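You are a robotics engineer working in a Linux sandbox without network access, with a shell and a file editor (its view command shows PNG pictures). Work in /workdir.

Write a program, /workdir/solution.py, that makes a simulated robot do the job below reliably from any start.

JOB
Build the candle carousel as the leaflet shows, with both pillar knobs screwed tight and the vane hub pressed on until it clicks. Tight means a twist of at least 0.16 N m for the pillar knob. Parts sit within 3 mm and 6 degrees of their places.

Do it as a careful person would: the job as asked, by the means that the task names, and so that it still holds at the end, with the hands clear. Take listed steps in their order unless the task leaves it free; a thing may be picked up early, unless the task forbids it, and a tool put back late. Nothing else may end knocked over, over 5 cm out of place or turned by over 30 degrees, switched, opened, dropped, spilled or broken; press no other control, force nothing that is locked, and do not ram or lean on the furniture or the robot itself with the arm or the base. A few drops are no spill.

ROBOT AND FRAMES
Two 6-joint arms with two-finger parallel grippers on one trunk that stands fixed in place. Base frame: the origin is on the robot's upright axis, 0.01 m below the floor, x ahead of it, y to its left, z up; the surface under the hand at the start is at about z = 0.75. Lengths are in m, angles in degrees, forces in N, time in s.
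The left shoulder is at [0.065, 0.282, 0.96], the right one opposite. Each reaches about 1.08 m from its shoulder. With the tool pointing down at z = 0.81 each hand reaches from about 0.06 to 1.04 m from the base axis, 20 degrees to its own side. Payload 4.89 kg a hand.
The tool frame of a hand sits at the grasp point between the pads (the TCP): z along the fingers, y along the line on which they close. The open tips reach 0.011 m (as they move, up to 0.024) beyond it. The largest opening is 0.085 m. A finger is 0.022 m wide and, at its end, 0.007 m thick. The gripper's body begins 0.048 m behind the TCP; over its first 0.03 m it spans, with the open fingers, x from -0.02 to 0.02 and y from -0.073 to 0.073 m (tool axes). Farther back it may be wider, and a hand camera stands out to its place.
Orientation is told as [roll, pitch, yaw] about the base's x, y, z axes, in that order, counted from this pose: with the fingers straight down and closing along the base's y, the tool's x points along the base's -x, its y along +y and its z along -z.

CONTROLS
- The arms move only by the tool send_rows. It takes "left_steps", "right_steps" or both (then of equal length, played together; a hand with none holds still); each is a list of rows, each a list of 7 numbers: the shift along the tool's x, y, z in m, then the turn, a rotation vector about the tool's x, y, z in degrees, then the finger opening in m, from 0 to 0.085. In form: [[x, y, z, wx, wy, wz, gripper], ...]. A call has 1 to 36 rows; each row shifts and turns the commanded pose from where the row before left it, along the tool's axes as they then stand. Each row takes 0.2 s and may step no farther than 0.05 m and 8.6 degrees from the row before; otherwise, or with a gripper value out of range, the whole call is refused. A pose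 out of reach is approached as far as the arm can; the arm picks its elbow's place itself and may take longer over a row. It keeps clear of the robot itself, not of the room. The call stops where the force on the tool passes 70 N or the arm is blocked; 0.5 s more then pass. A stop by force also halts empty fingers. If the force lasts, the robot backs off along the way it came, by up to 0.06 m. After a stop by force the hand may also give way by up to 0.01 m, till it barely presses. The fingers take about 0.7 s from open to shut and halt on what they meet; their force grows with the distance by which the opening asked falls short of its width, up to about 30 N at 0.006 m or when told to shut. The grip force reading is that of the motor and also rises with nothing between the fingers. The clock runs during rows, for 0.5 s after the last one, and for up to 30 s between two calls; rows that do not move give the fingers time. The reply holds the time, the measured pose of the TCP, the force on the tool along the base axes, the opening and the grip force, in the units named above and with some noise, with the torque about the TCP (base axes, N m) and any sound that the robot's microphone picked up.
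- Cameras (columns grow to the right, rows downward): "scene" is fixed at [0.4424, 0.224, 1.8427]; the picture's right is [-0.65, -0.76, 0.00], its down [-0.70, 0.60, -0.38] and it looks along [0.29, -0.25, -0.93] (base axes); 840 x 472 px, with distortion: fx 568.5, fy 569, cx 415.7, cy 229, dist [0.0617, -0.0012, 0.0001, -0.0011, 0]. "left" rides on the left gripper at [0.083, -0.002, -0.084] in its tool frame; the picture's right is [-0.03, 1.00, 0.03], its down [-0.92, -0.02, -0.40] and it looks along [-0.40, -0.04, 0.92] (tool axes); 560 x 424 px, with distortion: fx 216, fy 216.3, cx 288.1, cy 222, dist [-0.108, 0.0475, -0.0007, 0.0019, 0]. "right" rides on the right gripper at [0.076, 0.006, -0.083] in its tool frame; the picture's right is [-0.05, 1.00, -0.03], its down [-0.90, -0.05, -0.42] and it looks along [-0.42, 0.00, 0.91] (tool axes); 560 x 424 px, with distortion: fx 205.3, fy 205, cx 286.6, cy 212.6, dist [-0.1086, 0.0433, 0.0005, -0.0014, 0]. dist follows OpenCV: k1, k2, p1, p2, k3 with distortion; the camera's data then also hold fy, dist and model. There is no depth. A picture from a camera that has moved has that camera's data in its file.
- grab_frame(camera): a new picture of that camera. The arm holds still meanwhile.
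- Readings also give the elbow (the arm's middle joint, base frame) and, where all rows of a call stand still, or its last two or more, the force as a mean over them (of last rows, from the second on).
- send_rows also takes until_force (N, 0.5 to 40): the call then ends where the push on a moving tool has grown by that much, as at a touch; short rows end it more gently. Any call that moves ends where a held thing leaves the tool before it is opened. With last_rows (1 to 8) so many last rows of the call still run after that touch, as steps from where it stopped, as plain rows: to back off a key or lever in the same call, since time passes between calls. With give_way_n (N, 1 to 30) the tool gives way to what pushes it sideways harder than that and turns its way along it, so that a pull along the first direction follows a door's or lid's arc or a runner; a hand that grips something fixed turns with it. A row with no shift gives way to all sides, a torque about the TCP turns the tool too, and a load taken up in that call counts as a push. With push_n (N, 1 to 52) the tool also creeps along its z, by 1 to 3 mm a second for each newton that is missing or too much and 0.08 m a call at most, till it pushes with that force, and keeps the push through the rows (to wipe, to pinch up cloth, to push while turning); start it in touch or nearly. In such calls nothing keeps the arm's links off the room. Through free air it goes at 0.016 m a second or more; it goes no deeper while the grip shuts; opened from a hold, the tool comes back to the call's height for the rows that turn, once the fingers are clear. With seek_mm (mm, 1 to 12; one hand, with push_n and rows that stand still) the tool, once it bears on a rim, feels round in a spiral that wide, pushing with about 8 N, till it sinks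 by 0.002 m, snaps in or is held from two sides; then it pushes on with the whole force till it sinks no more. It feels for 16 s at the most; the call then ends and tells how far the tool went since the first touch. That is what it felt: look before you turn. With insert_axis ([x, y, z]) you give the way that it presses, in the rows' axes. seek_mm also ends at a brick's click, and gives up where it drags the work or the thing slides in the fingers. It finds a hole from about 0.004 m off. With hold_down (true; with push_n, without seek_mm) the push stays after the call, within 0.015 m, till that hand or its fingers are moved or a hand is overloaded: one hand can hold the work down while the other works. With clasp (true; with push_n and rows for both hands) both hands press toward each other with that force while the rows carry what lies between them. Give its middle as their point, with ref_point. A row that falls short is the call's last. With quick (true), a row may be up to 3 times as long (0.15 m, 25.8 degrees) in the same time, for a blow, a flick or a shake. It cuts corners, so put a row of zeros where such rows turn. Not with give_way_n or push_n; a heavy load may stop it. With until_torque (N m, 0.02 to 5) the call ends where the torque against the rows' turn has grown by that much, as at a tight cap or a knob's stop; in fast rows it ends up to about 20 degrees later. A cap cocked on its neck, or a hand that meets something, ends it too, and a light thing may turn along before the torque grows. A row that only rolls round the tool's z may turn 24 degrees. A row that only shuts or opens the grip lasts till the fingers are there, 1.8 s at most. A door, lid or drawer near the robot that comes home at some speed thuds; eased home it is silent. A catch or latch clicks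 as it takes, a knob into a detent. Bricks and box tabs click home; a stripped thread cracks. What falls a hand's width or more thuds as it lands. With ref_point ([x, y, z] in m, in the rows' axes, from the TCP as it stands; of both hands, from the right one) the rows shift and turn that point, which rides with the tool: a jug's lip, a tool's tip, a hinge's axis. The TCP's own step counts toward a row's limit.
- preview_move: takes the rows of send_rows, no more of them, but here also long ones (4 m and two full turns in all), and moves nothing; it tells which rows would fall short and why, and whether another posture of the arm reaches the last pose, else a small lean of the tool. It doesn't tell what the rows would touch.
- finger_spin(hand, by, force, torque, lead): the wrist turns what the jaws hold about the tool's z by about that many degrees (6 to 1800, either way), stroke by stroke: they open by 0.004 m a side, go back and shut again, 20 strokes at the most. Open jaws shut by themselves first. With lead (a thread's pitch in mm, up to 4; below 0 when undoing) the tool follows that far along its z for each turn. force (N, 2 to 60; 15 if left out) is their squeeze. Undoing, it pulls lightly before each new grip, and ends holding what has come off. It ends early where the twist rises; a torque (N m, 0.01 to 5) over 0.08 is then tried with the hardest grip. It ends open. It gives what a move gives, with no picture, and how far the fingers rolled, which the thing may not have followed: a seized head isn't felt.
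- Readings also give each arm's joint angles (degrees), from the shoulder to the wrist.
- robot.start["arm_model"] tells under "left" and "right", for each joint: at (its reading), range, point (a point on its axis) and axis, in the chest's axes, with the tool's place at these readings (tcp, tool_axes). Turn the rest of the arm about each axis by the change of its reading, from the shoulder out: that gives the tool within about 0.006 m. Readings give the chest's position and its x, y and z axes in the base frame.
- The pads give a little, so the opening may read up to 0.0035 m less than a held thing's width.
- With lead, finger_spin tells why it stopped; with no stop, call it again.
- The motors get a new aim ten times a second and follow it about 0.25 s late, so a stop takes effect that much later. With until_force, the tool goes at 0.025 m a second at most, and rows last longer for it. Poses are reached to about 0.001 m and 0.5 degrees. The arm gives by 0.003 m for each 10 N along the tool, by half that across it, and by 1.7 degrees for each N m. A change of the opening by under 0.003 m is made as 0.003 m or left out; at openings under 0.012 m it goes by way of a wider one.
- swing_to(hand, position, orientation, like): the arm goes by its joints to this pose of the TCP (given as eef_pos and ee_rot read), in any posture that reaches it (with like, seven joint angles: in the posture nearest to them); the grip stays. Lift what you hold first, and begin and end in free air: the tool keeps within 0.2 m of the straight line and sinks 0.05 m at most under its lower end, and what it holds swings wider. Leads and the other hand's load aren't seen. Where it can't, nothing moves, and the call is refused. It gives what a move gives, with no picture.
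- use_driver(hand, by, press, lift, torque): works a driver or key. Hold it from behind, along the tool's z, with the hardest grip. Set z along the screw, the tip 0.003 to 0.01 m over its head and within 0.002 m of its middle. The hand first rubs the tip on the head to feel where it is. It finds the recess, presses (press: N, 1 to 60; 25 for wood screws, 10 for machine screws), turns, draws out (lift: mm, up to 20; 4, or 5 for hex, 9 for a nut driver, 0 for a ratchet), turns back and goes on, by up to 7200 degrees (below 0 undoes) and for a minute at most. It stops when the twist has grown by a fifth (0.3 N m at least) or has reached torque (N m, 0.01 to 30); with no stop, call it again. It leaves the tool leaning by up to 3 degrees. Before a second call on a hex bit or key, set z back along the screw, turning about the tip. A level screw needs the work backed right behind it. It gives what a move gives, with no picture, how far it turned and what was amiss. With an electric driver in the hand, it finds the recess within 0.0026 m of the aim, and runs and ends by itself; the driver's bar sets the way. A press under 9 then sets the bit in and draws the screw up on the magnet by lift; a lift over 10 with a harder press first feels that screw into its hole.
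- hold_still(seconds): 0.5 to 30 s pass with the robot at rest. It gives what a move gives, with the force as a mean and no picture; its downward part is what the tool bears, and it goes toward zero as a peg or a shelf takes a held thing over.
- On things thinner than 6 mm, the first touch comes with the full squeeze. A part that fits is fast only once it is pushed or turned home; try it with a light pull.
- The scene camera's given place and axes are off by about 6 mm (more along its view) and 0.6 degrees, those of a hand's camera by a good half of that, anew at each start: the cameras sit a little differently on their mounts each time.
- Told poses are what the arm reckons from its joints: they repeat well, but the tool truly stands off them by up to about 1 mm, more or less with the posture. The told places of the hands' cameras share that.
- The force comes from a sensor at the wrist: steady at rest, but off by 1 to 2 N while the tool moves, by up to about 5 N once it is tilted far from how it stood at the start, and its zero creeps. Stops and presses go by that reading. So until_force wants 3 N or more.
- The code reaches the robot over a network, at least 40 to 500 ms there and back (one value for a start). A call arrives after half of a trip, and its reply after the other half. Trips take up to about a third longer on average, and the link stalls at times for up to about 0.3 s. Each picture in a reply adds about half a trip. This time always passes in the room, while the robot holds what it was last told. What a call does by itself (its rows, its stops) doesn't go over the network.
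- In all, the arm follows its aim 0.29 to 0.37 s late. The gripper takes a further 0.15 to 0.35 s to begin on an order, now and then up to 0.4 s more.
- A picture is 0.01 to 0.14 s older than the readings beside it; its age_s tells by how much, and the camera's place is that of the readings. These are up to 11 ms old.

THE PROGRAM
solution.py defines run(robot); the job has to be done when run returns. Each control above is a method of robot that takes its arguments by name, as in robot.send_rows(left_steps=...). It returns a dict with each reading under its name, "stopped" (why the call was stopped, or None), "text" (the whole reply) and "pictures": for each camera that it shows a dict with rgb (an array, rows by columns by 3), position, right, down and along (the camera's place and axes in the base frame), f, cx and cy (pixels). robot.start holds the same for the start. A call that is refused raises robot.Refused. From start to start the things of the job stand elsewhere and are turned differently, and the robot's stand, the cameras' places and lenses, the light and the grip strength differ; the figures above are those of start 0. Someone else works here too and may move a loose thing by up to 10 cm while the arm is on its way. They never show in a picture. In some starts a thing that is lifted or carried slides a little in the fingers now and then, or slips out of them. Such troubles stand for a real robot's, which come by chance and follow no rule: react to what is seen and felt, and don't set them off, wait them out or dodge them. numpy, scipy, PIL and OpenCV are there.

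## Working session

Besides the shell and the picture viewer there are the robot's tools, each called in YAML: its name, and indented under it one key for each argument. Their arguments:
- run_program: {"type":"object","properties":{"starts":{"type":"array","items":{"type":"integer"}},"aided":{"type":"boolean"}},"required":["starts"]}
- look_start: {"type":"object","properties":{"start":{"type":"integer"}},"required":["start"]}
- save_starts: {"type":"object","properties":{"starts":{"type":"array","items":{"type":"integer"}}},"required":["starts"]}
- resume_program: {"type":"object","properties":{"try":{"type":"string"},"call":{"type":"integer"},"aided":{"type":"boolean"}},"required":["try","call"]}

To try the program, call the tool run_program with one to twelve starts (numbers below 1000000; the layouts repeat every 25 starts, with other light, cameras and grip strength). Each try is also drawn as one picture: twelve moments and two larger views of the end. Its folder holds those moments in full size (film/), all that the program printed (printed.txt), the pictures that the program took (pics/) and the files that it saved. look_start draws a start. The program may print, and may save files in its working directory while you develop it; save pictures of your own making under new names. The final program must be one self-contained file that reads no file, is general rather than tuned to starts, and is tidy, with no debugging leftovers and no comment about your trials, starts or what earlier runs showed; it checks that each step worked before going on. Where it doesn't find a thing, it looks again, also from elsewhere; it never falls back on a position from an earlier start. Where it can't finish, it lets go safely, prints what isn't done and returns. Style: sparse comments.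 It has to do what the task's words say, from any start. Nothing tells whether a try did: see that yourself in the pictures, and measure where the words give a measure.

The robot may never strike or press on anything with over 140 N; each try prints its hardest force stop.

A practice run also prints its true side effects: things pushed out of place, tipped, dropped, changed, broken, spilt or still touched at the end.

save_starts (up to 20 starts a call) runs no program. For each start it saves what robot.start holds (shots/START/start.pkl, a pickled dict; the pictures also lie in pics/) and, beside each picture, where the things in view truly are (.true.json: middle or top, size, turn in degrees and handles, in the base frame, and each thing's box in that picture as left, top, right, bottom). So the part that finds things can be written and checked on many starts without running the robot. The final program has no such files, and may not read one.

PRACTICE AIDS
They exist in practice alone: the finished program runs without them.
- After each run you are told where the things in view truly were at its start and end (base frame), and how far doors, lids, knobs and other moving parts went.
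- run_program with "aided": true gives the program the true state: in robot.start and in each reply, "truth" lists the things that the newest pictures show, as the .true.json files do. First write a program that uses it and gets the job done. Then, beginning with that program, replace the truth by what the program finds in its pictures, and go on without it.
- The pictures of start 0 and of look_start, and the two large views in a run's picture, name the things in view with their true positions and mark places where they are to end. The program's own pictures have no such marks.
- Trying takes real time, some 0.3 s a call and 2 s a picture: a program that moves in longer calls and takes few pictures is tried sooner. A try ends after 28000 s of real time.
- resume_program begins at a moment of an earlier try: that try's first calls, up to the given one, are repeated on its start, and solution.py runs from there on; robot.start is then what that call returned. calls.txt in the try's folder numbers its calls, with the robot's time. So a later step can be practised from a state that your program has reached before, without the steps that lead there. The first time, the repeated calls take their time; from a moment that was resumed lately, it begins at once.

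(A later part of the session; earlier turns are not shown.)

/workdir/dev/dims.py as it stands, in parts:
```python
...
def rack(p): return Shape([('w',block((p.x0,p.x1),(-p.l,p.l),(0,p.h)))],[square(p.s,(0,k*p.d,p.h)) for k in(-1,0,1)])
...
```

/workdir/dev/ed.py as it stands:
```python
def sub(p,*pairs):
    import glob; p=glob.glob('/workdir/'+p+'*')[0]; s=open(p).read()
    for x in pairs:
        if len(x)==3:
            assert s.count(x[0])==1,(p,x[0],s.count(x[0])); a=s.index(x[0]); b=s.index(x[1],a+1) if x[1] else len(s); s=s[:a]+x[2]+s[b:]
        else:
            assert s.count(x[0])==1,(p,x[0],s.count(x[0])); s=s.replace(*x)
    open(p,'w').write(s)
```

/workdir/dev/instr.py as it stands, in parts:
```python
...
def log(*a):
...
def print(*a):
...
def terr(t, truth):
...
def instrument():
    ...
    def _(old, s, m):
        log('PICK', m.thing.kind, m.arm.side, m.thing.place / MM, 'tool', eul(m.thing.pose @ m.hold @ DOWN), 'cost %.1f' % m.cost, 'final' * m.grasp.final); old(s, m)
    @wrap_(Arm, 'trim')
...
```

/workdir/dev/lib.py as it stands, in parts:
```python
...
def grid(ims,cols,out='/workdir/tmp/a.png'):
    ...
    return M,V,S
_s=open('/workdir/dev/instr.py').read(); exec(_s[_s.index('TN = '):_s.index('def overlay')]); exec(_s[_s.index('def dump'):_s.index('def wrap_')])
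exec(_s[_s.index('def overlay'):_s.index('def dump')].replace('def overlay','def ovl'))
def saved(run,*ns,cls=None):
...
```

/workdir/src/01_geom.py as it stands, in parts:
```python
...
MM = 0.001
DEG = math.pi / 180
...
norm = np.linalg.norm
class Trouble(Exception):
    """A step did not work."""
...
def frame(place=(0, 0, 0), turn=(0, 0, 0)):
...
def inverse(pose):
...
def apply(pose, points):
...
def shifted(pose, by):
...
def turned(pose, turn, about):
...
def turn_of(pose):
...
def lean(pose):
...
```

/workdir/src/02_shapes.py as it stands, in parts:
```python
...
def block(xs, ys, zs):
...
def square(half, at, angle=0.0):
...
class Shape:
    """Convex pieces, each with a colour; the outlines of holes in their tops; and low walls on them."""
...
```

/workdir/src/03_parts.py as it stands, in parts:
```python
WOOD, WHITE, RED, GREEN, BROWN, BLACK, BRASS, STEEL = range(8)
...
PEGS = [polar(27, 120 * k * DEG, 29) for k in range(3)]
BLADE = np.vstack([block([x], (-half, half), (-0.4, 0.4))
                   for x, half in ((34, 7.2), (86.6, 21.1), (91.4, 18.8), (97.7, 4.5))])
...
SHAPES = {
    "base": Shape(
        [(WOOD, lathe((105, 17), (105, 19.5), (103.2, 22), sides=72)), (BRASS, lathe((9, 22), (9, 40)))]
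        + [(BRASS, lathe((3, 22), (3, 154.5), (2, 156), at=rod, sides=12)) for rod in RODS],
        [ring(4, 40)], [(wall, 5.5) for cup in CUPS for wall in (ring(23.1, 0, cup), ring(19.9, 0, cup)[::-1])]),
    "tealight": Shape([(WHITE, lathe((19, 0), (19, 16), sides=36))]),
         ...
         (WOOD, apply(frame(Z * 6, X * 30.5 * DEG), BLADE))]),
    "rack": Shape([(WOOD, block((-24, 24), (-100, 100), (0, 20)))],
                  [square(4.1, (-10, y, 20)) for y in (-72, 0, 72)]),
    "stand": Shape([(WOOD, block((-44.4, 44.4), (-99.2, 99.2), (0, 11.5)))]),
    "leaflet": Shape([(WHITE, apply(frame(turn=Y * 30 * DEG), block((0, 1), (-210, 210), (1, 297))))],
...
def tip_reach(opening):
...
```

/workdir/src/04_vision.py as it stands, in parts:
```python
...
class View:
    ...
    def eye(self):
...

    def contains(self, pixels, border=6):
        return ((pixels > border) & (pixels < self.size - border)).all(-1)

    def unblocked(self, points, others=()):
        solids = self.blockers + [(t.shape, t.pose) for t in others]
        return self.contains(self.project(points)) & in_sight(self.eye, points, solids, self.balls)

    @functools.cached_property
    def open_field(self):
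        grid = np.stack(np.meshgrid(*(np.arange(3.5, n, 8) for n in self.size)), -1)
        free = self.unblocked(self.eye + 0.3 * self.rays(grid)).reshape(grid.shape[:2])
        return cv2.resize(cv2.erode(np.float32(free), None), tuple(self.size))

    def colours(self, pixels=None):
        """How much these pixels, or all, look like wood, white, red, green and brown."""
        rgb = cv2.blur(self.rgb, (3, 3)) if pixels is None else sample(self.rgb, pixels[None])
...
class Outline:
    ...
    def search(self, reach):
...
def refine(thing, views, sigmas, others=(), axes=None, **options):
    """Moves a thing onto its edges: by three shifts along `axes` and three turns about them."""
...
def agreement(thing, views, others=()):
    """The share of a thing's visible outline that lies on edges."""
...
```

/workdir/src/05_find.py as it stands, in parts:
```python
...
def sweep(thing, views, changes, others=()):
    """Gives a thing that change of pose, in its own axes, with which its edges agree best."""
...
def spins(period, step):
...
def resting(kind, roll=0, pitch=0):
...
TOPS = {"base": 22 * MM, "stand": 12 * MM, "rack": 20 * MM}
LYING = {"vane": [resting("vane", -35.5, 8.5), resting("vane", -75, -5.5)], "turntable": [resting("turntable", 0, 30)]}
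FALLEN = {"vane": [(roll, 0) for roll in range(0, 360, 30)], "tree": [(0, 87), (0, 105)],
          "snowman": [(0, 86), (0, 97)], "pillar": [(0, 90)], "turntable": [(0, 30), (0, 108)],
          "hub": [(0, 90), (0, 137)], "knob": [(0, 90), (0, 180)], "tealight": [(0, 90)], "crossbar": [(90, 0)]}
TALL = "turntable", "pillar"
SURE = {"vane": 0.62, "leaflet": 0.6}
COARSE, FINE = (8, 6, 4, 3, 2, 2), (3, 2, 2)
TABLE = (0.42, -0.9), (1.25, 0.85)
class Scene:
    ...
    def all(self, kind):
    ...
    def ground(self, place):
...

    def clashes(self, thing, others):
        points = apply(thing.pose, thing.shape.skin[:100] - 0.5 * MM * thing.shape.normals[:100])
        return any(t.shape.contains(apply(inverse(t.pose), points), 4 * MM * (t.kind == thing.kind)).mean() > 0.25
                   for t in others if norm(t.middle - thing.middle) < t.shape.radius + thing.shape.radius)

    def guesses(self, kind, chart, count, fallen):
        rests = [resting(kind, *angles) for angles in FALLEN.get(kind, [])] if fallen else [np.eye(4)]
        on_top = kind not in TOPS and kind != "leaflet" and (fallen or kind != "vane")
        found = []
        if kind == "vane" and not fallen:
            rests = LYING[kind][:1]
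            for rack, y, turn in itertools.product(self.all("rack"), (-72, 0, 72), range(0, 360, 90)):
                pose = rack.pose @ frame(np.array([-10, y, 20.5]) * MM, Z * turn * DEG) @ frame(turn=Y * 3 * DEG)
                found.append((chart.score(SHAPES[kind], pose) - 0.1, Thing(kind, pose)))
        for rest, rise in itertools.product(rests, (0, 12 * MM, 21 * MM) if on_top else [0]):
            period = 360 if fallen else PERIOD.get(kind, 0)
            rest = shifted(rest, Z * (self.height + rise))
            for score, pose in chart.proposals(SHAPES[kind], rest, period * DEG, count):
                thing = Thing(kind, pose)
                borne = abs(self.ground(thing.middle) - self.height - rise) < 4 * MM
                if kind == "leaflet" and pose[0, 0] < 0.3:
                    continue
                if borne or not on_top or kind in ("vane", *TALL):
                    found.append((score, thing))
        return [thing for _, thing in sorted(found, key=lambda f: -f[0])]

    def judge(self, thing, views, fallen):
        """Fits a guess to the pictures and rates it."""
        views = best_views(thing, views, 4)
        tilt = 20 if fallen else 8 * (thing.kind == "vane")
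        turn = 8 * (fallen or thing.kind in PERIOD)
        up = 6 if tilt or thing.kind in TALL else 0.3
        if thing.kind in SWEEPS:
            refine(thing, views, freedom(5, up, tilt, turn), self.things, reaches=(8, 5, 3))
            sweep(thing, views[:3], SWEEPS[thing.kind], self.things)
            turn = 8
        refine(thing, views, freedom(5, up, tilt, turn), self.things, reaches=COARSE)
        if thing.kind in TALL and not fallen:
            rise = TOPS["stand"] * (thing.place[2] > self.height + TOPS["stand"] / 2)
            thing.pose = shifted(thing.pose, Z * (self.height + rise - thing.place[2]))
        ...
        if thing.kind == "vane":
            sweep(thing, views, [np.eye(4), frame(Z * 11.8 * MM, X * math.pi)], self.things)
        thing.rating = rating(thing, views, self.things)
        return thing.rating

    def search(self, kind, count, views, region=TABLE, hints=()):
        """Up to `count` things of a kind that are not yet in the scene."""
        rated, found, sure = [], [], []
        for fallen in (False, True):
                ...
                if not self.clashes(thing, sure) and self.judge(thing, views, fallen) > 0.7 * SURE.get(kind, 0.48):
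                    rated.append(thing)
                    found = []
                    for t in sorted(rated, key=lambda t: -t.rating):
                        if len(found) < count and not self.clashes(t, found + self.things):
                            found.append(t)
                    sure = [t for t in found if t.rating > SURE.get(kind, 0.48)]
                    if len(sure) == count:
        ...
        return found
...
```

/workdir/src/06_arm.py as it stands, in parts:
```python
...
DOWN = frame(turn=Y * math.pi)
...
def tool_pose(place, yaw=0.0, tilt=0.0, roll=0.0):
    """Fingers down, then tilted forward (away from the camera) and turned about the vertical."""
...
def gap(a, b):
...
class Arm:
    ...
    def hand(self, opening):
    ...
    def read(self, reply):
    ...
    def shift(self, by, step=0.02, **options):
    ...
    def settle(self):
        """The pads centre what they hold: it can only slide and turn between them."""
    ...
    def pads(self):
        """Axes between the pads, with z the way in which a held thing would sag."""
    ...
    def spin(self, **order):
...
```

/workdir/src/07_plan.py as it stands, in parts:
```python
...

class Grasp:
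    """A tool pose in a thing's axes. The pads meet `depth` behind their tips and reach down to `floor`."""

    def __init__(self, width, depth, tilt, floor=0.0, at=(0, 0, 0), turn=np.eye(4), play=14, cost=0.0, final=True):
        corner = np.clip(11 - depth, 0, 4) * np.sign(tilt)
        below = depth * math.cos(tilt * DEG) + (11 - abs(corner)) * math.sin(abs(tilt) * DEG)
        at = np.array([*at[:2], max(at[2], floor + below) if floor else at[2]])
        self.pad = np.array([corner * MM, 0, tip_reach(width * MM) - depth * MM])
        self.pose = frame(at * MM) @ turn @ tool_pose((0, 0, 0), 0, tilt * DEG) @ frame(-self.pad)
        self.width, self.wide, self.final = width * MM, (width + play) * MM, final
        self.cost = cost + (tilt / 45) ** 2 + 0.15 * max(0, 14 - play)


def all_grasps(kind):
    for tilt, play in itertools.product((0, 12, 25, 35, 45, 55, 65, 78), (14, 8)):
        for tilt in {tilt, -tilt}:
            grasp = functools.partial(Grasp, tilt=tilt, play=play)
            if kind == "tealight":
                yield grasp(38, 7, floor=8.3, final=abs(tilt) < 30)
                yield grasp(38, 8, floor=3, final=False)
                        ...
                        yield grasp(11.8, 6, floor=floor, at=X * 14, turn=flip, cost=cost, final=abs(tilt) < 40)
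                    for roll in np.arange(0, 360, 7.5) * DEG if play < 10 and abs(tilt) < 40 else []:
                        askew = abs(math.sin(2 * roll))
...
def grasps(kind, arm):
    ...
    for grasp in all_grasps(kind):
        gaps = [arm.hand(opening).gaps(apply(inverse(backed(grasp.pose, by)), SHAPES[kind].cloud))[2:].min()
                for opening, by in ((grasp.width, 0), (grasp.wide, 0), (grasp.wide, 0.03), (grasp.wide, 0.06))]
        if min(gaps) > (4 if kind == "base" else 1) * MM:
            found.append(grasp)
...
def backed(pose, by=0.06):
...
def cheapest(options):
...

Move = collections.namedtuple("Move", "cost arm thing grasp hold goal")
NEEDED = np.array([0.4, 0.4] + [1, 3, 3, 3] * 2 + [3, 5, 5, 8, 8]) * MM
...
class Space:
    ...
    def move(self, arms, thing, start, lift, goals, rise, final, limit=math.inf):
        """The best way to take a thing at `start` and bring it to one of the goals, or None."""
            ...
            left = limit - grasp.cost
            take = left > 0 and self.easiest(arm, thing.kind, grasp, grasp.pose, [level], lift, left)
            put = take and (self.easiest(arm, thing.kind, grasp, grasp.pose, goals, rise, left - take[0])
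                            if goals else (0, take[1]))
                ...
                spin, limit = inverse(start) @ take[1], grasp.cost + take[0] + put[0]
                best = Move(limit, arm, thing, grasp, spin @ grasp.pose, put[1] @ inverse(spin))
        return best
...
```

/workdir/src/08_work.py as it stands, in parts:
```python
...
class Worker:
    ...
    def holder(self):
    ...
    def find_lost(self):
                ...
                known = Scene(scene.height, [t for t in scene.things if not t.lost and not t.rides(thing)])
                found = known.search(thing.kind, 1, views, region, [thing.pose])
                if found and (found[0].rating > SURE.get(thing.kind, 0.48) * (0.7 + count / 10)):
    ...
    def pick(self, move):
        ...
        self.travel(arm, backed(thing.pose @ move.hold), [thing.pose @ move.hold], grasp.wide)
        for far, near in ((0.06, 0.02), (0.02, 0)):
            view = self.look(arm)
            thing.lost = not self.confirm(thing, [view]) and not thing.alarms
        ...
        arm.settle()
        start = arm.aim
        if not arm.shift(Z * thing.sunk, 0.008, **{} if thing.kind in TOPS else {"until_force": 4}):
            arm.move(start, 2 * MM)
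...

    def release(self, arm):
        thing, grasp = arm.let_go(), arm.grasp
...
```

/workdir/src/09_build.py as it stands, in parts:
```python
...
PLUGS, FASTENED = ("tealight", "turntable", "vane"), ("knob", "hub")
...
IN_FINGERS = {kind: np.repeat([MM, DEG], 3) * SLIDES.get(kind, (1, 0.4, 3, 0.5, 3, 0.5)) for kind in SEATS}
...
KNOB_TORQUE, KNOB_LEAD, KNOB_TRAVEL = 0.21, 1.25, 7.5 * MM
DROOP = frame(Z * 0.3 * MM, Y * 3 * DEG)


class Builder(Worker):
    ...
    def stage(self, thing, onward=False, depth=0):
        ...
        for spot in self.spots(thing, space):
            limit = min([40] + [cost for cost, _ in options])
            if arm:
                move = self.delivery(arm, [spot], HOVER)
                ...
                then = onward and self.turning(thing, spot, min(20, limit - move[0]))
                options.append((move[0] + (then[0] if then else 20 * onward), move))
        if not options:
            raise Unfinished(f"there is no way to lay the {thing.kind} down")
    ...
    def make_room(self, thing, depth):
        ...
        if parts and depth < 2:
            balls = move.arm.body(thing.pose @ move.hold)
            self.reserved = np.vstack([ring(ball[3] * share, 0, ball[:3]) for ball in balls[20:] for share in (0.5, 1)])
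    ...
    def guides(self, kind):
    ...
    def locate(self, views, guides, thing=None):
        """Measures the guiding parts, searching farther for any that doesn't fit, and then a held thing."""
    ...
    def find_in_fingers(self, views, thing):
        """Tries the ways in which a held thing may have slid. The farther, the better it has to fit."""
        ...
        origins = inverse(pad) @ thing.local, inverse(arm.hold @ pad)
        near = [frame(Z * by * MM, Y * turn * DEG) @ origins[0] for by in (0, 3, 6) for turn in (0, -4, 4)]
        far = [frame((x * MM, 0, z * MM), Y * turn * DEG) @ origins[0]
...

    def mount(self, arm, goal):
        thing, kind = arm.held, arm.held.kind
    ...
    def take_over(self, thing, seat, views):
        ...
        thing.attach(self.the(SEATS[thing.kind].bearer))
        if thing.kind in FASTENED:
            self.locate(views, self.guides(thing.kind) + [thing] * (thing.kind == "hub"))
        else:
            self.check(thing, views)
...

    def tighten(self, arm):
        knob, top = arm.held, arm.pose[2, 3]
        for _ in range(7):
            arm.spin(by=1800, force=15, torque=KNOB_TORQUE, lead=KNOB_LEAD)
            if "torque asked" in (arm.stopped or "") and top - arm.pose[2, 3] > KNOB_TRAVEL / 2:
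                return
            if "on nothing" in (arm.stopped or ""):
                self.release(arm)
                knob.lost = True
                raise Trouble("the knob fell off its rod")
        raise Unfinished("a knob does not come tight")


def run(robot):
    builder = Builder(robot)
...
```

View /workdir/tmp/a.png

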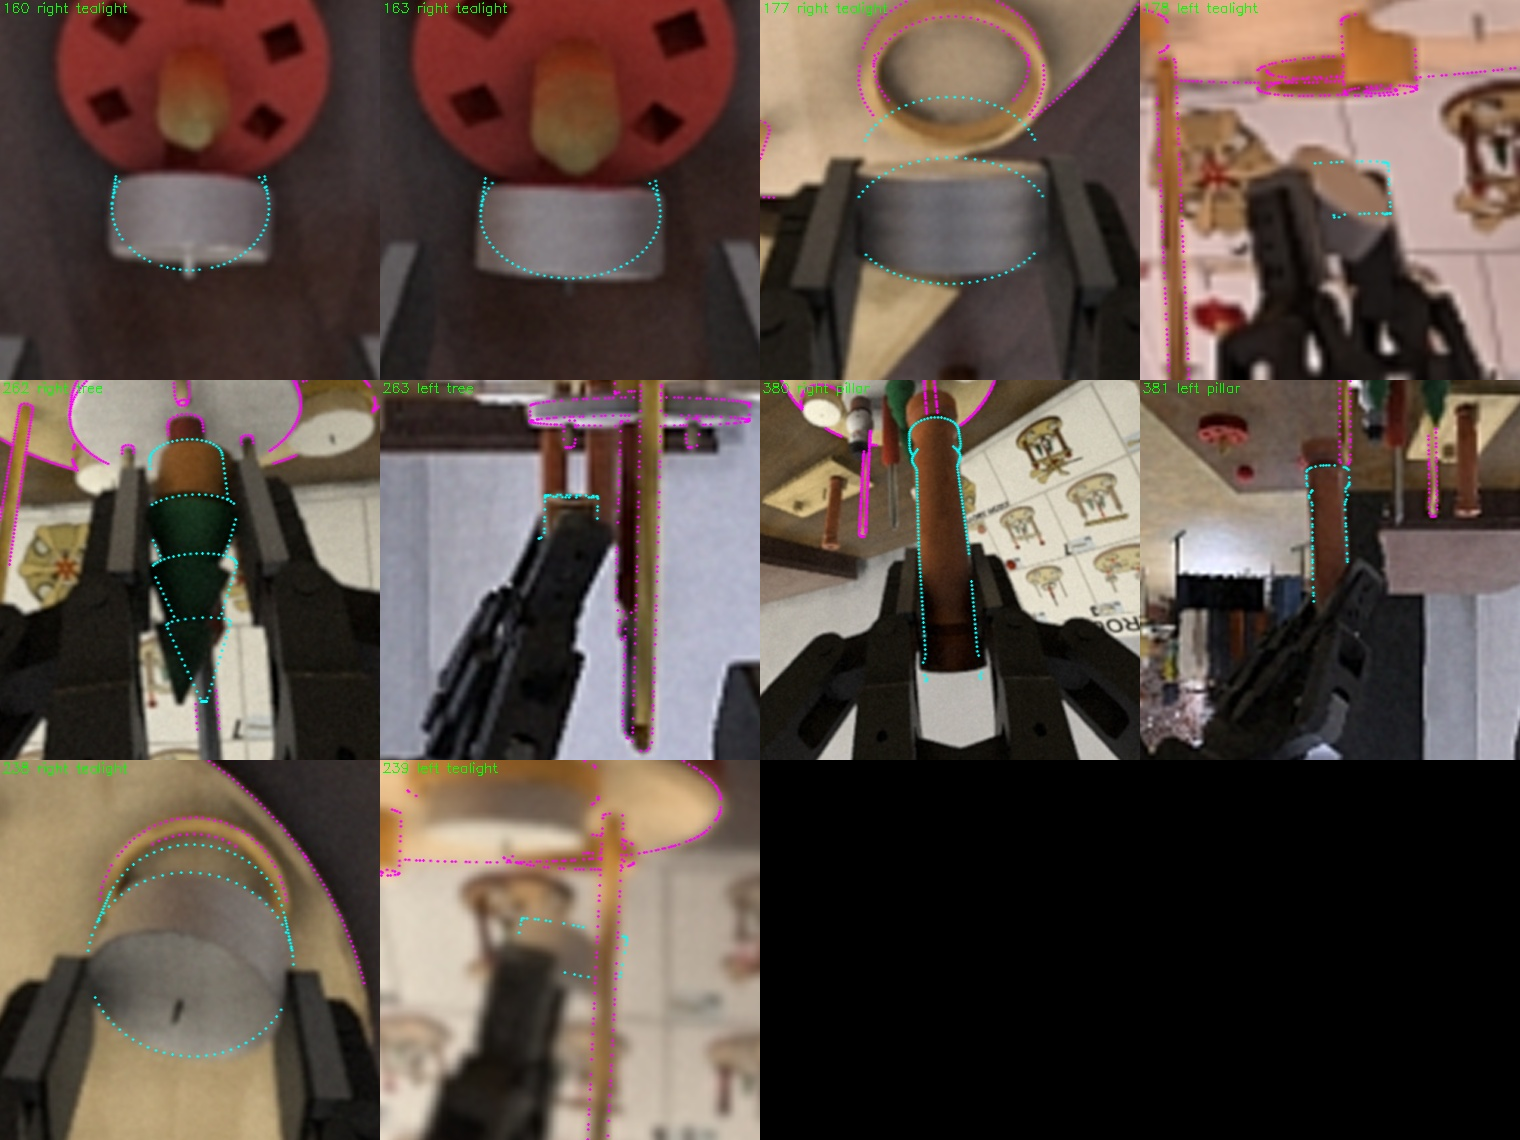

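```bash
cd /workdir && for r in runs/045_* runs/044* runs/039*; do echo $r $(grep -m1 "table seen" $r/log.txt | cut -d' ' -f3-) $(grep -m1 " m2 base" $r/log.txt | grep -o "err\[[^]]*\]" | head -1) $(grep -B3 -m1 "table seen" $r/log.txt | grep -o "F \[.*z[0-9.]* "); done; python3 - <<'EOF'
import sys; sys.path.insert(0,'dev')
from ed import sub
sub('src/07',
('class Grasp:','def all_grasps','''class Grasp:
    """A tool pose in a thing's axes. The pads meet `depth` behind their tips and reach down to `floor`.

    They may come `askew` to a square bar, which they then turn square as they shut.
    """

    def __init__(self, width, depth, tilt, floor=0.0, at=(0, 0, 0), turn=np.eye(4), play=14, askew=0,
                 cost=0.0, final=True):
        corner = np.clip(11 - depth, 0, 4) * np.sign(tilt)
        below = depth * math.cos(tilt * DEG) + (11 - abs(corner)) * math.sin(abs(tilt) * DEG)
        at = np.array([*at[:2], max(at[2], floor + below) if floor else at[2]])
        self.pad = np.array([corner * MM, 0, tip_reach(width * MM) - depth * MM])
        self.hold = frame(at * MM) @ turn @ tool_pose((0, 0, 0), 0, tilt * DEG) @ frame(-self.pad)
        self.take = turned(self.hold, X * askew * DEG, at * MM)
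        self.width, self.wide, self.final = width * MM, (width + play + abs(askew) / 7) * MM, final
        self.cost = cost + (tilt / 45) ** 2 + 0.15 * max(0, 14 - play) + (askew / 30) ** 2


'''),
('''                    for roll in np.arange(0, 360, 7.5)''','@functools.cache','''                    angles = itertools.product(range(0, 360, 90), np.arange(-37.5, 38, 7.5))
                    for roll, askew in angles if play < 10 and abs(tilt) < 40 else []:
                        for depth in (3.5, 1)[:1 + (abs(askew) < 20)]:
                            yield grasp(11.8, depth, at=(18, 0, 5.9), turn=frame(turn=X * roll * DEG) @ flip,
                                        askew=askew, cost=4.5 - depth, final=depth > 1 and not roll)
                    for roll in (180, 165) * (not tilt):
                        turn = frame(turn=X * roll * DEG) @ frame(Y * 8 * MM, Z * 90 * DEG) @ flip
                        yield grasp(7.8, 3, at=-Z * 6.5, turn=turn, cost=1, final=False)


'''),
('''        gaps = [arm.hand(opening).gaps(apply(inverse(backed(grasp.pose, by)), SHAPES[kind].cloud))[2:].min()
                for opening, by in ((grasp.width, 0), (grasp.wide, 0), (grasp.wide, 0.03), (grasp.wide, 0.06))]
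''','''        stations = [(grasp.hold, grasp.width)] + [(backed(grasp.take, by), grasp.wide) for by in (0, 0.03, 0.06)]
        gaps = [arm.hand(grip).gaps(apply(inverse(pose), SHAPES[kind].cloud))[2:].min() for pose, grip in stations]
'''),
('"cost arm thing grasp hold goal"','"cost arm thing grasp take hold goal"'),
('grasp, grasp.pose, [level], lift, left)','grasp, grasp.take, [level], lift, left)'),
('grasp, grasp.pose, goals, rise','grasp, grasp.hold, goals, rise'),
('grasp, spin @ grasp.pose, put[1]','grasp, spin @ grasp.take, spin @ grasp.hold, put[1]'),
)
s=open('src/08_work.py').read(); s=s.replace('thing.pose @ move.hold','thing.pose @ move.take'); open('src/08_work.py','w').write(s)
s=open('src/09_build.py').read(); s=s.replace('thing.pose @ move.hold','thing.pose @ move.take'); open('src/09_build.py','w').write(s)
sub('dev/instr',('m.thing.pose @ m.hold @ DOWN','m.thing.pose @ m.take @ DOWN'),("'final' * m.grasp.final)","'final' * m.grasp.final, 'askew%.0f' % (gap(m.take, m.hold)[1] / DEG) * (m.thing.kind == 'vane'))"))
sub('src/08',
('''        for far, near in ((0.06, 0.02), (0.02, 0)):
''','''        empty = arm.force[2]
        for far, near in ((0.06, 0.02), (0.02, 0)):
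'''),
('''        start = arm.aim
        if not arm.shift(Z * thing.sunk''','    def release(','''        self.lift(arm, empty)
        self.shunned.pop()

    def lift(self, arm, empty):
        """Draws the thing in hand out of its place, but nothing else with it."""
        thing, start = arm.held, arm.aim
        if thing.kind in TOPS:
            return arm.shift(Z * thing.sunk, 0.008)
        for _ in range(3):
            free = arm.move(shifted(start, Z * thing.sunk), 0.008, until_force=4)
            if empty - arm.force[2] > 3:
                break
            if free:
                return True
        arm.move(start, 2 * MM)
        self.release(arm)
        thing.lost = True
        raise Trouble(f"the {thing.kind} is stuck")

'''),
('known.search(thing.kind, 1, views, region, [thing.pose])','known.search(thing.kind, 1, views, region, [thing.pose], 0.72)'),
)
sub('src/05',
('''LYING = {"vane": [resting("vane", -35.5, 8.5), resting("vane", -75, -5.5)], "turntable": [resting("turntable", 0, 30)]}
''','''LYING = {"vane": [resting("vane", *angles) for angles in ((-35.5, 8.5), (-76, -5.5), (-108, -8.5), (167, 0))],
         "turntable": [resting("turntable", 0, 30)]}
'''),
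('''          "hub": [(0, 90), (0, 137)], "knob": [(0, 90), (0, 180)], "tealight": [(0, 90)], "crossbar": [(90, 0)]}
''','''          "hub": [(0, 40), (0, 90), (0, 137)], "knob": [(0, 90), (0, 180)], "tealight": [(0, 40), (0, 90)],
          "crossbar": [(90, 0)]}
'''),
('''    def clashes(self, thing, others):''','''    def slots(self):
        return [rack.pose @ frame(slot * MM) for rack in self.all("rack") for slot in SLOTS]

    def buried(self, pose):
        """Whether the peg of a vane in this pose would stick in something solid."""
        tip = apply(pose, -Z * 11 * MM)
        return (tip[2] + 5 * MM < self.ground(tip) < pose[2, 3] + 4 * MM
                and all(gap(pose, slot)[0] > 6 * MM for slot in self.slots()))

    def clashes(self, thing, others):'''),
('''            for rack, y, turn in itertools.product(self.all("rack"), (-72, 0, 72), range(0, 360, 90)):
                pose = rack.pose @ frame(np.array([-10, y, 20.5]) * MM, Z * turn * DEG) @ frame(turn=Y * 3 * DEG)
''','''            for slot, spin in itertools.product(self.slots(), spins(360, 90)):
                pose = slot @ spin @ DROOP
'''),
('''            sweep(thing, views, [np.eye(4), frame(Z * 11.8 * MM, X * math.pi)], self.things)
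''','''            flips = np.eye(4), frame(Z * 11.8 * MM, X * math.pi)
            sweep(thing, views, [flip for flip in flips if not self.buried(thing.pose @ flip)], self.things)
'''),
('''    def search(self, kind, count, views, region=TABLE, hints=()):
        """Up to `count` things of a kind that are not yet in the scene."""
''','''    def search(self, kind, count, views, region=TABLE, hints=(), enough=None):
        """Up to `count` things of a kind that are not yet in the scene. It ends once they are rated well enough."""
'''),
('''                    rated.append(thing)
                    found = []
                    for t in sorted(rated, key=lambda t: -t.rating):
''','''                    rated[thing] = 0.05 * fallen - thing.rating
                    found = []
                    for t in sorted(rated, key=rated.get):
'''),
('rated, found, sure = [], [], []','rated, found, sure = {}, [], []'),
('if t.rating > SURE.get(kind, 0.48)]','if t.rating > (enough or SURE.get(kind, 0.48))]'),
('''TALL = "turntable", "pillar"
''','''DROOP = frame(Z * 0.4 * MM, Y * 3 * DEG)
TALL = "turntable", "pillar"
'''),
)
sub('src/03',('''    "rack": Shape([(WOOD, block((-24, 24), (-100, 100), (0, 20)))],
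                  [square(4.1, (-10, y, 20)) for y in (-72, 0, 72)]),
''','''    "rack": Shape([(WOOD, block((-24, 24), (-100, 100), (0, 20)))], [square(4.1, slot) for slot in SLOTS]),
'''),('''BLADE = np''','''SLOTS = block([-10], (-72, 0, 72), [20])
BLADE = np'''))
sub('src/09',
('''DROOP = frame(Z * 0.3 * MM, Y * 3 * DEG)
''',''),
('''                options.append((move[0] + (then[0] if then else 20 * onward), move))
''','''                options.append((move[0] + (then[0] if then else 20 * onward) + 3 * lean(spot), move))
'''),
('''            limit = min([40] + [cost for cost, _ in options])
''','''            limit = min([50] + [cost for cost, _ in options]) - 3 * lean(spot)
'''),
('''        near = [frame(Z * by * MM''','    def mount(','''        ways = [(1, FINE, [0], (0, 3, 6), (0, -4, 4)), (1, COARSE, [0], [0], [0]),
                (0.58, COARSE, (-6, 0, 6), (0, 8), (-24, -10, 0, 10, 24)),
                (0.5, COARSE, (-12, -4, 4, 12), (-6, 4, 14, 22), (-42, -18, -6, 6, 18, 42))]
        starts = [(1, FINE, origins[1])] + [
            (enough, reaches, frame((x * MM, 0, z * MM), Y * turn * DEG) @ origins[0])
            for enough, reaches, *steps in ways for x, z, turn in itertools.product(*steps)]
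        for enough, reaches, start in starts:
            if trials and -cheapest(trials)[0] > enough:
                break
            thing.local = pad @ start
            score = refine(thing, views, play * (1 + (enough < 1) * np.array([3, 0, 0, 0, 1, 0])), self.scene.things, arm.pose @ pad, reaches=reaches)
            slips = [inverse(pad) @ thing.local @ inverse(origin) for origin in origins]
            slip = min(norm([*slip[:3, 3], *turn_of(slip)] / play) + 0.5 * k for k, slip in enumerate(slips))
            trials.append((0.08 * math.log(1 + slip / 2.5) - score, thing.local))
        thing.local = cheapest(trials)[1]

'''),
('''        if thing.kind in FASTENED:
            self.locate(views, self.guides(thing.kind) + [thing] * (thing.kind == "hub"))
''','''        if thing.kind in FASTENED:
            self.locate(views, self.guides(thing.kind) + [thing] * (thing.kind == "hub"))
'''),
('''    def tighten(self, arm):''','''def run(''','''    def tighten(self, arm):
        knob = arm.held
        for turn in range(7):
            arm.spin(by=1800, force=15, torque=KNOB_TORQUE, lead=KNOB_LEAD)
            if "torque asked" in (arm.stopped or "") and turn:
                return
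            if "on nothing" in (arm.stopped or ""):
                break
        self.release(arm)
        knob.lost = True
        raise Trouble("the knob did not come tight")


'''),
)
EOF
cat > dev/tfing.py <<'EOF'
exec(open('/workdir/dev/lib.py').read())
ims=[]
for run,n in [a.split(':') for a in sys.argv[1:]]:
    n=int(n); B,V=saved(run,n-1,n); t=B.holder().held; b=t.local; t0=time.time()
    B.locate(V,B.guides(t.kind),t); T=B.scene.things
    print(run,n,t.kind,'%.2f'%agreement(t,V,T),((t.local-b)[:3,3]/MM).round(1),(turn_of(t.local@inverse(b))/DEG).round(1),terr(t,V[0].raw['truth']),'%.0fs'%(time.time()-t0))
    ims+=[ovl(v,[t],T,t) for v in V]
grid(ims,4)
EOF
python3 dev/tfing.py 045_start120:406 045_start120:428 044_start115:381 045_start122:178 044_start115:263 038_start110:239
```

```text
runs/045_start113 table seen 0.7356 felt 0.7357 err[-1.1 -0.5 0.2] F [ 0.2 -0.3 0.7] g20.0 z759.3
runs/045_start117 table seen 0.7360 felt 0.7364 err[-0.4 -0.3 0.4] F [-0.9 -0.1 0.4] g20.0 z760.0
runs/045_start120 table seen 0.7305 felt 0.7307 err[ 0.6 0.2 -0.3] F [0.2 0.1 1. ] g20.5 z754.3
runs/045_start121 table seen 0.7450 felt 0.7457 err[-0.1 0.2 1.7] F [-0.4 0.1 0.7] g20.4 z769.3
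runs/045_start122 table seen 0.7385 felt 0.7377 err[-0.1 0.1 0.7] F [1.2 0. 0.8] g20.4 z761.3
runs/045_start124 table seen 0.7389 felt 0.7387 err[-0.8 -0. -0.4] F [-0.7 0.2 1. ] g20.4 z762.3
runs/044_start109 table seen 0.7383 felt 0.7384 err[ 0.1 -0.9 1.4] F [0. 0.7 0.7] g20.3 z762.0
runs/044_start111 table seen 0.7445 felt 0.7437 err[ 0.2 0.3 -1.2] F [-0.1 0. 0.6] g20.0 z767.3
runs/044_start113 table seen 0.7357 felt 0.7357 err[-0.7 0.1 -0.1] F [ 0.3 -0.1 0.7] g20.0 z759.3
runs/044_start115 table seen 0.7306 felt 0.7312 err[ 0.6 -0.8 0.2] F [ 0.1 -0.3 1.3] g20.0 z754.8
runs/044_start117 table seen 0.7359 felt 0.7363 F [-0.7 0. 0.9] g20.0 z759.9
runs/044_start119 table seen 0.7345 felt 0.7341 err[-0.1 0.4 -0.3] F [ 0.2 -0.3 0.7] g19.7 z757.7
runs/039_start100 table seen 0.7417 felt 0.7415 err[-0.8 -0.4 0.5] F [ 0.3 -0.3 1.3] g19.5 z765.1
runs/039_start102 table seen 0.7361 felt 0.7365 err[-0.3 -0.9 0.5] F [-0.1 0.2 0.3] g20.5 z760.1
runs/039_start105 table seen 0.7345 felt 0.7350 err[ 0.8 -0.4 1. ] F [0. 0. 1.] g20.4 z758.6
runs/039_start106 table seen 0.7467 felt 0.7626 err[-1. -0.6 1.7] F [ 0. -0.6 1.6] g20.2 z786.2 F [-0.3 0. 1.4] g20.2 z786.2
runs/039_start108 table seen 0.7430 felt 0.7439 err[-0.4 0.3 0.9] F [0.1 0.1 0.5] g19.6 z767.5
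runs/039_start118 table seen 0.7339 felt 0.7339 err[ 0.1 -0.7 0.9] F [-0.2 -0.4 1. ] g20.0 z757.5
045_start120 406 pillar 0.78 [-29.    0.1  10.5] [ 0.2 -7.1  0.1] err[ 0.7415 -0.0121  0.5938] tilt 7.0/7 2s
045_start120 428 pillar 0.38 [-7.8  0.  11.5] [-0.   0.4  0. ] err[-4.4738 13.0234 10.6287] tilt 0.4/13 5s
044_start115 381 pillar 0.70 [26.7  0.  13.4] [ 0.1  4.7 -0.1] err[ 0.209   0.1907 -0.0758] tilt 4.7/5 3s
045_start122 178 tealight 0.76 [  2.1   0.  -13.6] [ 0.5 47.4 -0.3] err[ 0.198  -0.4173  0.6329] tilt 47.3/46 1s
044_start115 263 tree 0.36 [-1.2 -0.7  0.7] [-0.1 -1.   0.1] err[ 1.4479  1.0524 -0.6943] tilt 0.8/8 5s
038_start110 239 tealight 0.49 [-1.1 -0.1 20.4] [-0.1 20.9 -0. ] err[ 20.4095 103.8554   3.6625] tilt 20.9/0 3s
```

View /workdir/tmp/a.png

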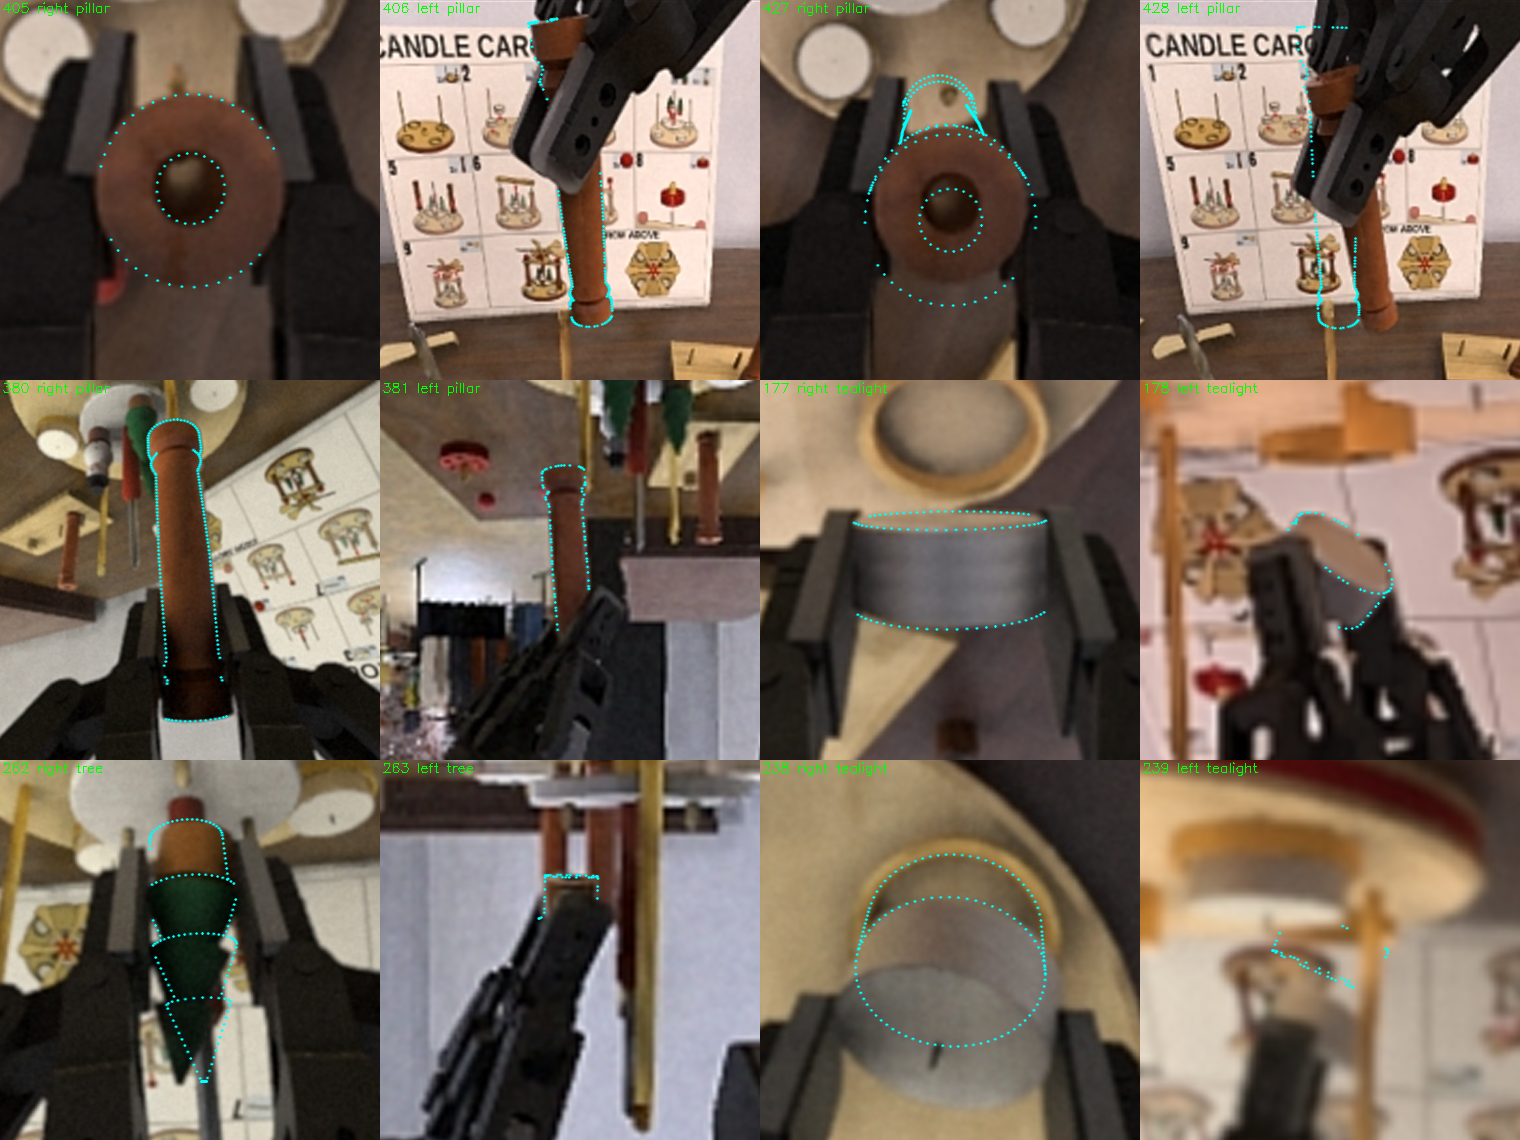

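```bash
cd /workdir && python3 - <<'EOF'
import sys; sys.path.insert(0,'dev')
from ed import sub
sub('src/09',
('''    def find_in_fingers(''','    def mount(','''    def find_in_fingers(self, views, thing):
        """Tries the ways in which a held thing may have slid. The farther, the better it has to fit."""
        arm, usual, trials = thing.parent, IN_FINGERS[thing.kind], []
        arm.settle()
        pad = arm.pads()
        origins = inverse(pad) @ thing.local, inverse(arm.hold @ pad)

        def fit(origin, x=0, z=0, turn=0, play=usual, reaches=FINE, needed=0.0):
            thing.local = pad @ frame((x * MM, 0, z * MM), Y * turn * DEG) @ origin
            score = refine(thing, views, play, self.scene.things, arm.pose @ pad, reaches=reaches)
            slips = [inverse(pad) @ thing.local @ inverse(other) for other in origins]
            slip = min(norm([*slip[:3, 3], *turn_of(slip)] / usual) + 0.5 * k for k, slip in enumerate(slips))
            trials.append(score >= needed and (0.08 * math.log(1 + slip / 2.5) - score, thing.local))

        fit(origins[1])
        fit(origins[0], reaches=COARSE)
        for slide in itertools.product([0], (0, 3, 6), (0, -4, 4)):
            fit(origins[0], *slide)
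        for slide in itertools.product((0, -6, 6, -12, 12), (0, 8, 16, 24, -8), (0, -10, 10, -24, 24, -44, 44)):
            if cheapest(trials)[0] > -0.55:
                fit(origins[0], *slide, FAR_SLIDE, COARSE, 0.55)
        thing.local = cheapest(trials)[1]

'''),
('''Rotor = coll''','''FAR_SLIDE = np.repeat([MM, DEG], 3) * (3, 0.4, 3, 3, 6, 0.5)
Rotor = coll'''))
EOF
python3 dev/tfing.py 045_start120:406 045_start120:428 044_start115:381 045_start122:178 044_start115:263 038_start110:239
cat > dev/tfing2.py <<'EOF'
exec(open('/workdir/dev/lib.py').read())
N=0
for f in sorted(glob.glob('/workdir/runs/'+sys.argv[1]+'*/log.txt')):
    run=f.split('/')[-2]; k=None
    for l in open(f):
        if 'MOUNT' in l: k=l.split()[3]
        if 'release' in l or 'Trying' in l: k=None
        if k and re.search(r' m2 ',l):
            m=re.match(r' (\w+) ([\d.]+) d\[(.*?)\] r\[(.*?)\]',l.split('|')[-1])
            if m and m[1]==k and float(m[2])<.64:
                n=int(l.split()[0]); B,V=saved(run,n-1,n); t=B.holder().held; b=t.local; t0=time.time(); N+=1
                B.locate(V,B.guides(t.kind),t); T=B.scene.things; d=(t.local-b)[:3,3]/MM
                if norm(d-np.array(m[3].split(),float))>1.2: print(run,n,k,'old',m[2],m[3],m[4],'new %.2f'%agreement(t,V,T),d.round(1),(turn_of(t.local@inverse(b))/DEG).round(1),terr(t,V[0].raw['truth']),'%.0fs'%(time.time()-t0),flush=True)
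print(N)
EOF
python3 dev/tfing2.py 045 & python3 dev/tfing2.py 044; wait
```

```text
045_start120 406 pillar 0.77 [-27.6  -1.7  10.2] [ 0.9 -6.6  0.7] err[-0.2442  0.1745  1.6735] tilt 6.6/7 2s
045_start120 428 pillar 0.70 [-33.9  -1.5   4.1] [  0.8 -12.9   0.4] err[0.0565 0.4814 2.1755] tilt 13.0/13 6s
044_start115 381 pillar 0.71 [26.7 -0.  13.5] [ 0.2  4.1 -0.1] err[-0.1676  0.587  -0.1476] tilt 4.1/5 6s
045_start122 178 tealight 0.75 [  2.5  -0.2 -13.8] [ 1.3 47.4  0.1] err[-0.0222 -0.0519  0.7188] tilt 47.3/46 1s
044_start115 263 tree 0.70 [-1.1  1.9 -0.6] [-7.3  0.1  3.4] err[ 1.506  -0.422   0.0672] tilt 7.9/8 7s
038_start110 239 tealight 0.42 [-3.6  0.1  2.1] [-0.  -6.7  0. ] err[ 20.221  101.5251  21.6021] tilt 6.8/0 5s
045_start120 406 pillar old 0.33  5.  -0.4  1.8 0.3 4.6 0.1 new 0.77 [-27.6  -1.7  10.2] [ 0.9 -6.6  0.7] err[-0.2442  0.1745  1.6735] tilt 6.6/7 3s
045_start120 411 pillar old 0.32 -0.1 -0.5  0.2  0.2 -0.4  0.1 new 0.78 [-31.4  -2.2   7.9] [  1.2 -11.    0.7] err[-1.1685  0.7419  2.6492] tilt 11.2/11 5s
045_start120 428 pillar old 0.32  1.7 -0.4  1.7 0.1 1.3 0.1 new 0.70 [-33.9  -1.5   4.1] [  0.8 -12.9   0.4] err[0.0565 0.4814 2.1755] tilt 13.0/13 7s
044_start115 263 tree old 0.36 -1.2 -0.7  0.7 -0.1 -1.   0.1 new 0.70 [-1.1  1.9 -0.6] [-7.3  0.1  3.4] err[ 1.506  -0.422   0.0672] tilt 7.9/8 7s
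044_start115 269 tree old 0.44 -0.4  0.1 -0.5 -0.5 -0.3  0.2 new 0.68 [ 0.   2.8 -1.5] [-6.8  1.3  4. ] err[ 1.0382 -0.6588  0.6804] tilt 7.9/8 7s
044_start115 381 pillar old 0.53 15.4  0.6  3.8 -0.1  1.9  0.1 new 0.71 [26.7 -0.  13.5] [ 0.2  4.1 -0.1] err[-0.1676  0.587  -0.1476] tilt 4.1/5 6s
044_start119 266 tree old 0.47  0.3 -0.3  0.6  1.5 -0.1 -0.7 new 0.71 [ 0.5 -1.5  0.3] [ 4.5  0.8 -2.2] err[ 0.2889  0.926  -0.9129] tilt 5.3/5 1s
044_start119 269 tree old 0.44 -1.1  0.   1.9 -0.   1.4  0.  new 0.66 [-0.2 -1.1 -0. ] [ 2.9  1.4 -1.4] err[ 0.2276  0.6545 -0.3203] tilt 3.8/3 7s
23
045_start121 565 knob old 0.51 -0.1  0.3  0.2 -0.   0.2  0.  new 0.60 [ 1.1  0.2 -0.4] [1.  5.6 0.1] - 4s
045_start122 178 tealight old 0.32 -1.8 -0.2 -6.6  0.2 -0.4 -0.  new 0.75 [  2.5  -0.2 -13.8] [ 1.3 47.4  0.1] err[-0.0222 -0.0519  0.7188] tilt 47.3/46 1s
045_start122 184 tealight old 0.45 1.2 0.1 5.6 -0.   0.2 -0.  new 0.76 [ 6.2  0.2 24.7] [-0.3  7.4  0.1] err[  0.3375  -0.1713 -28.4724] tilt 7.3/47 1s
30
```

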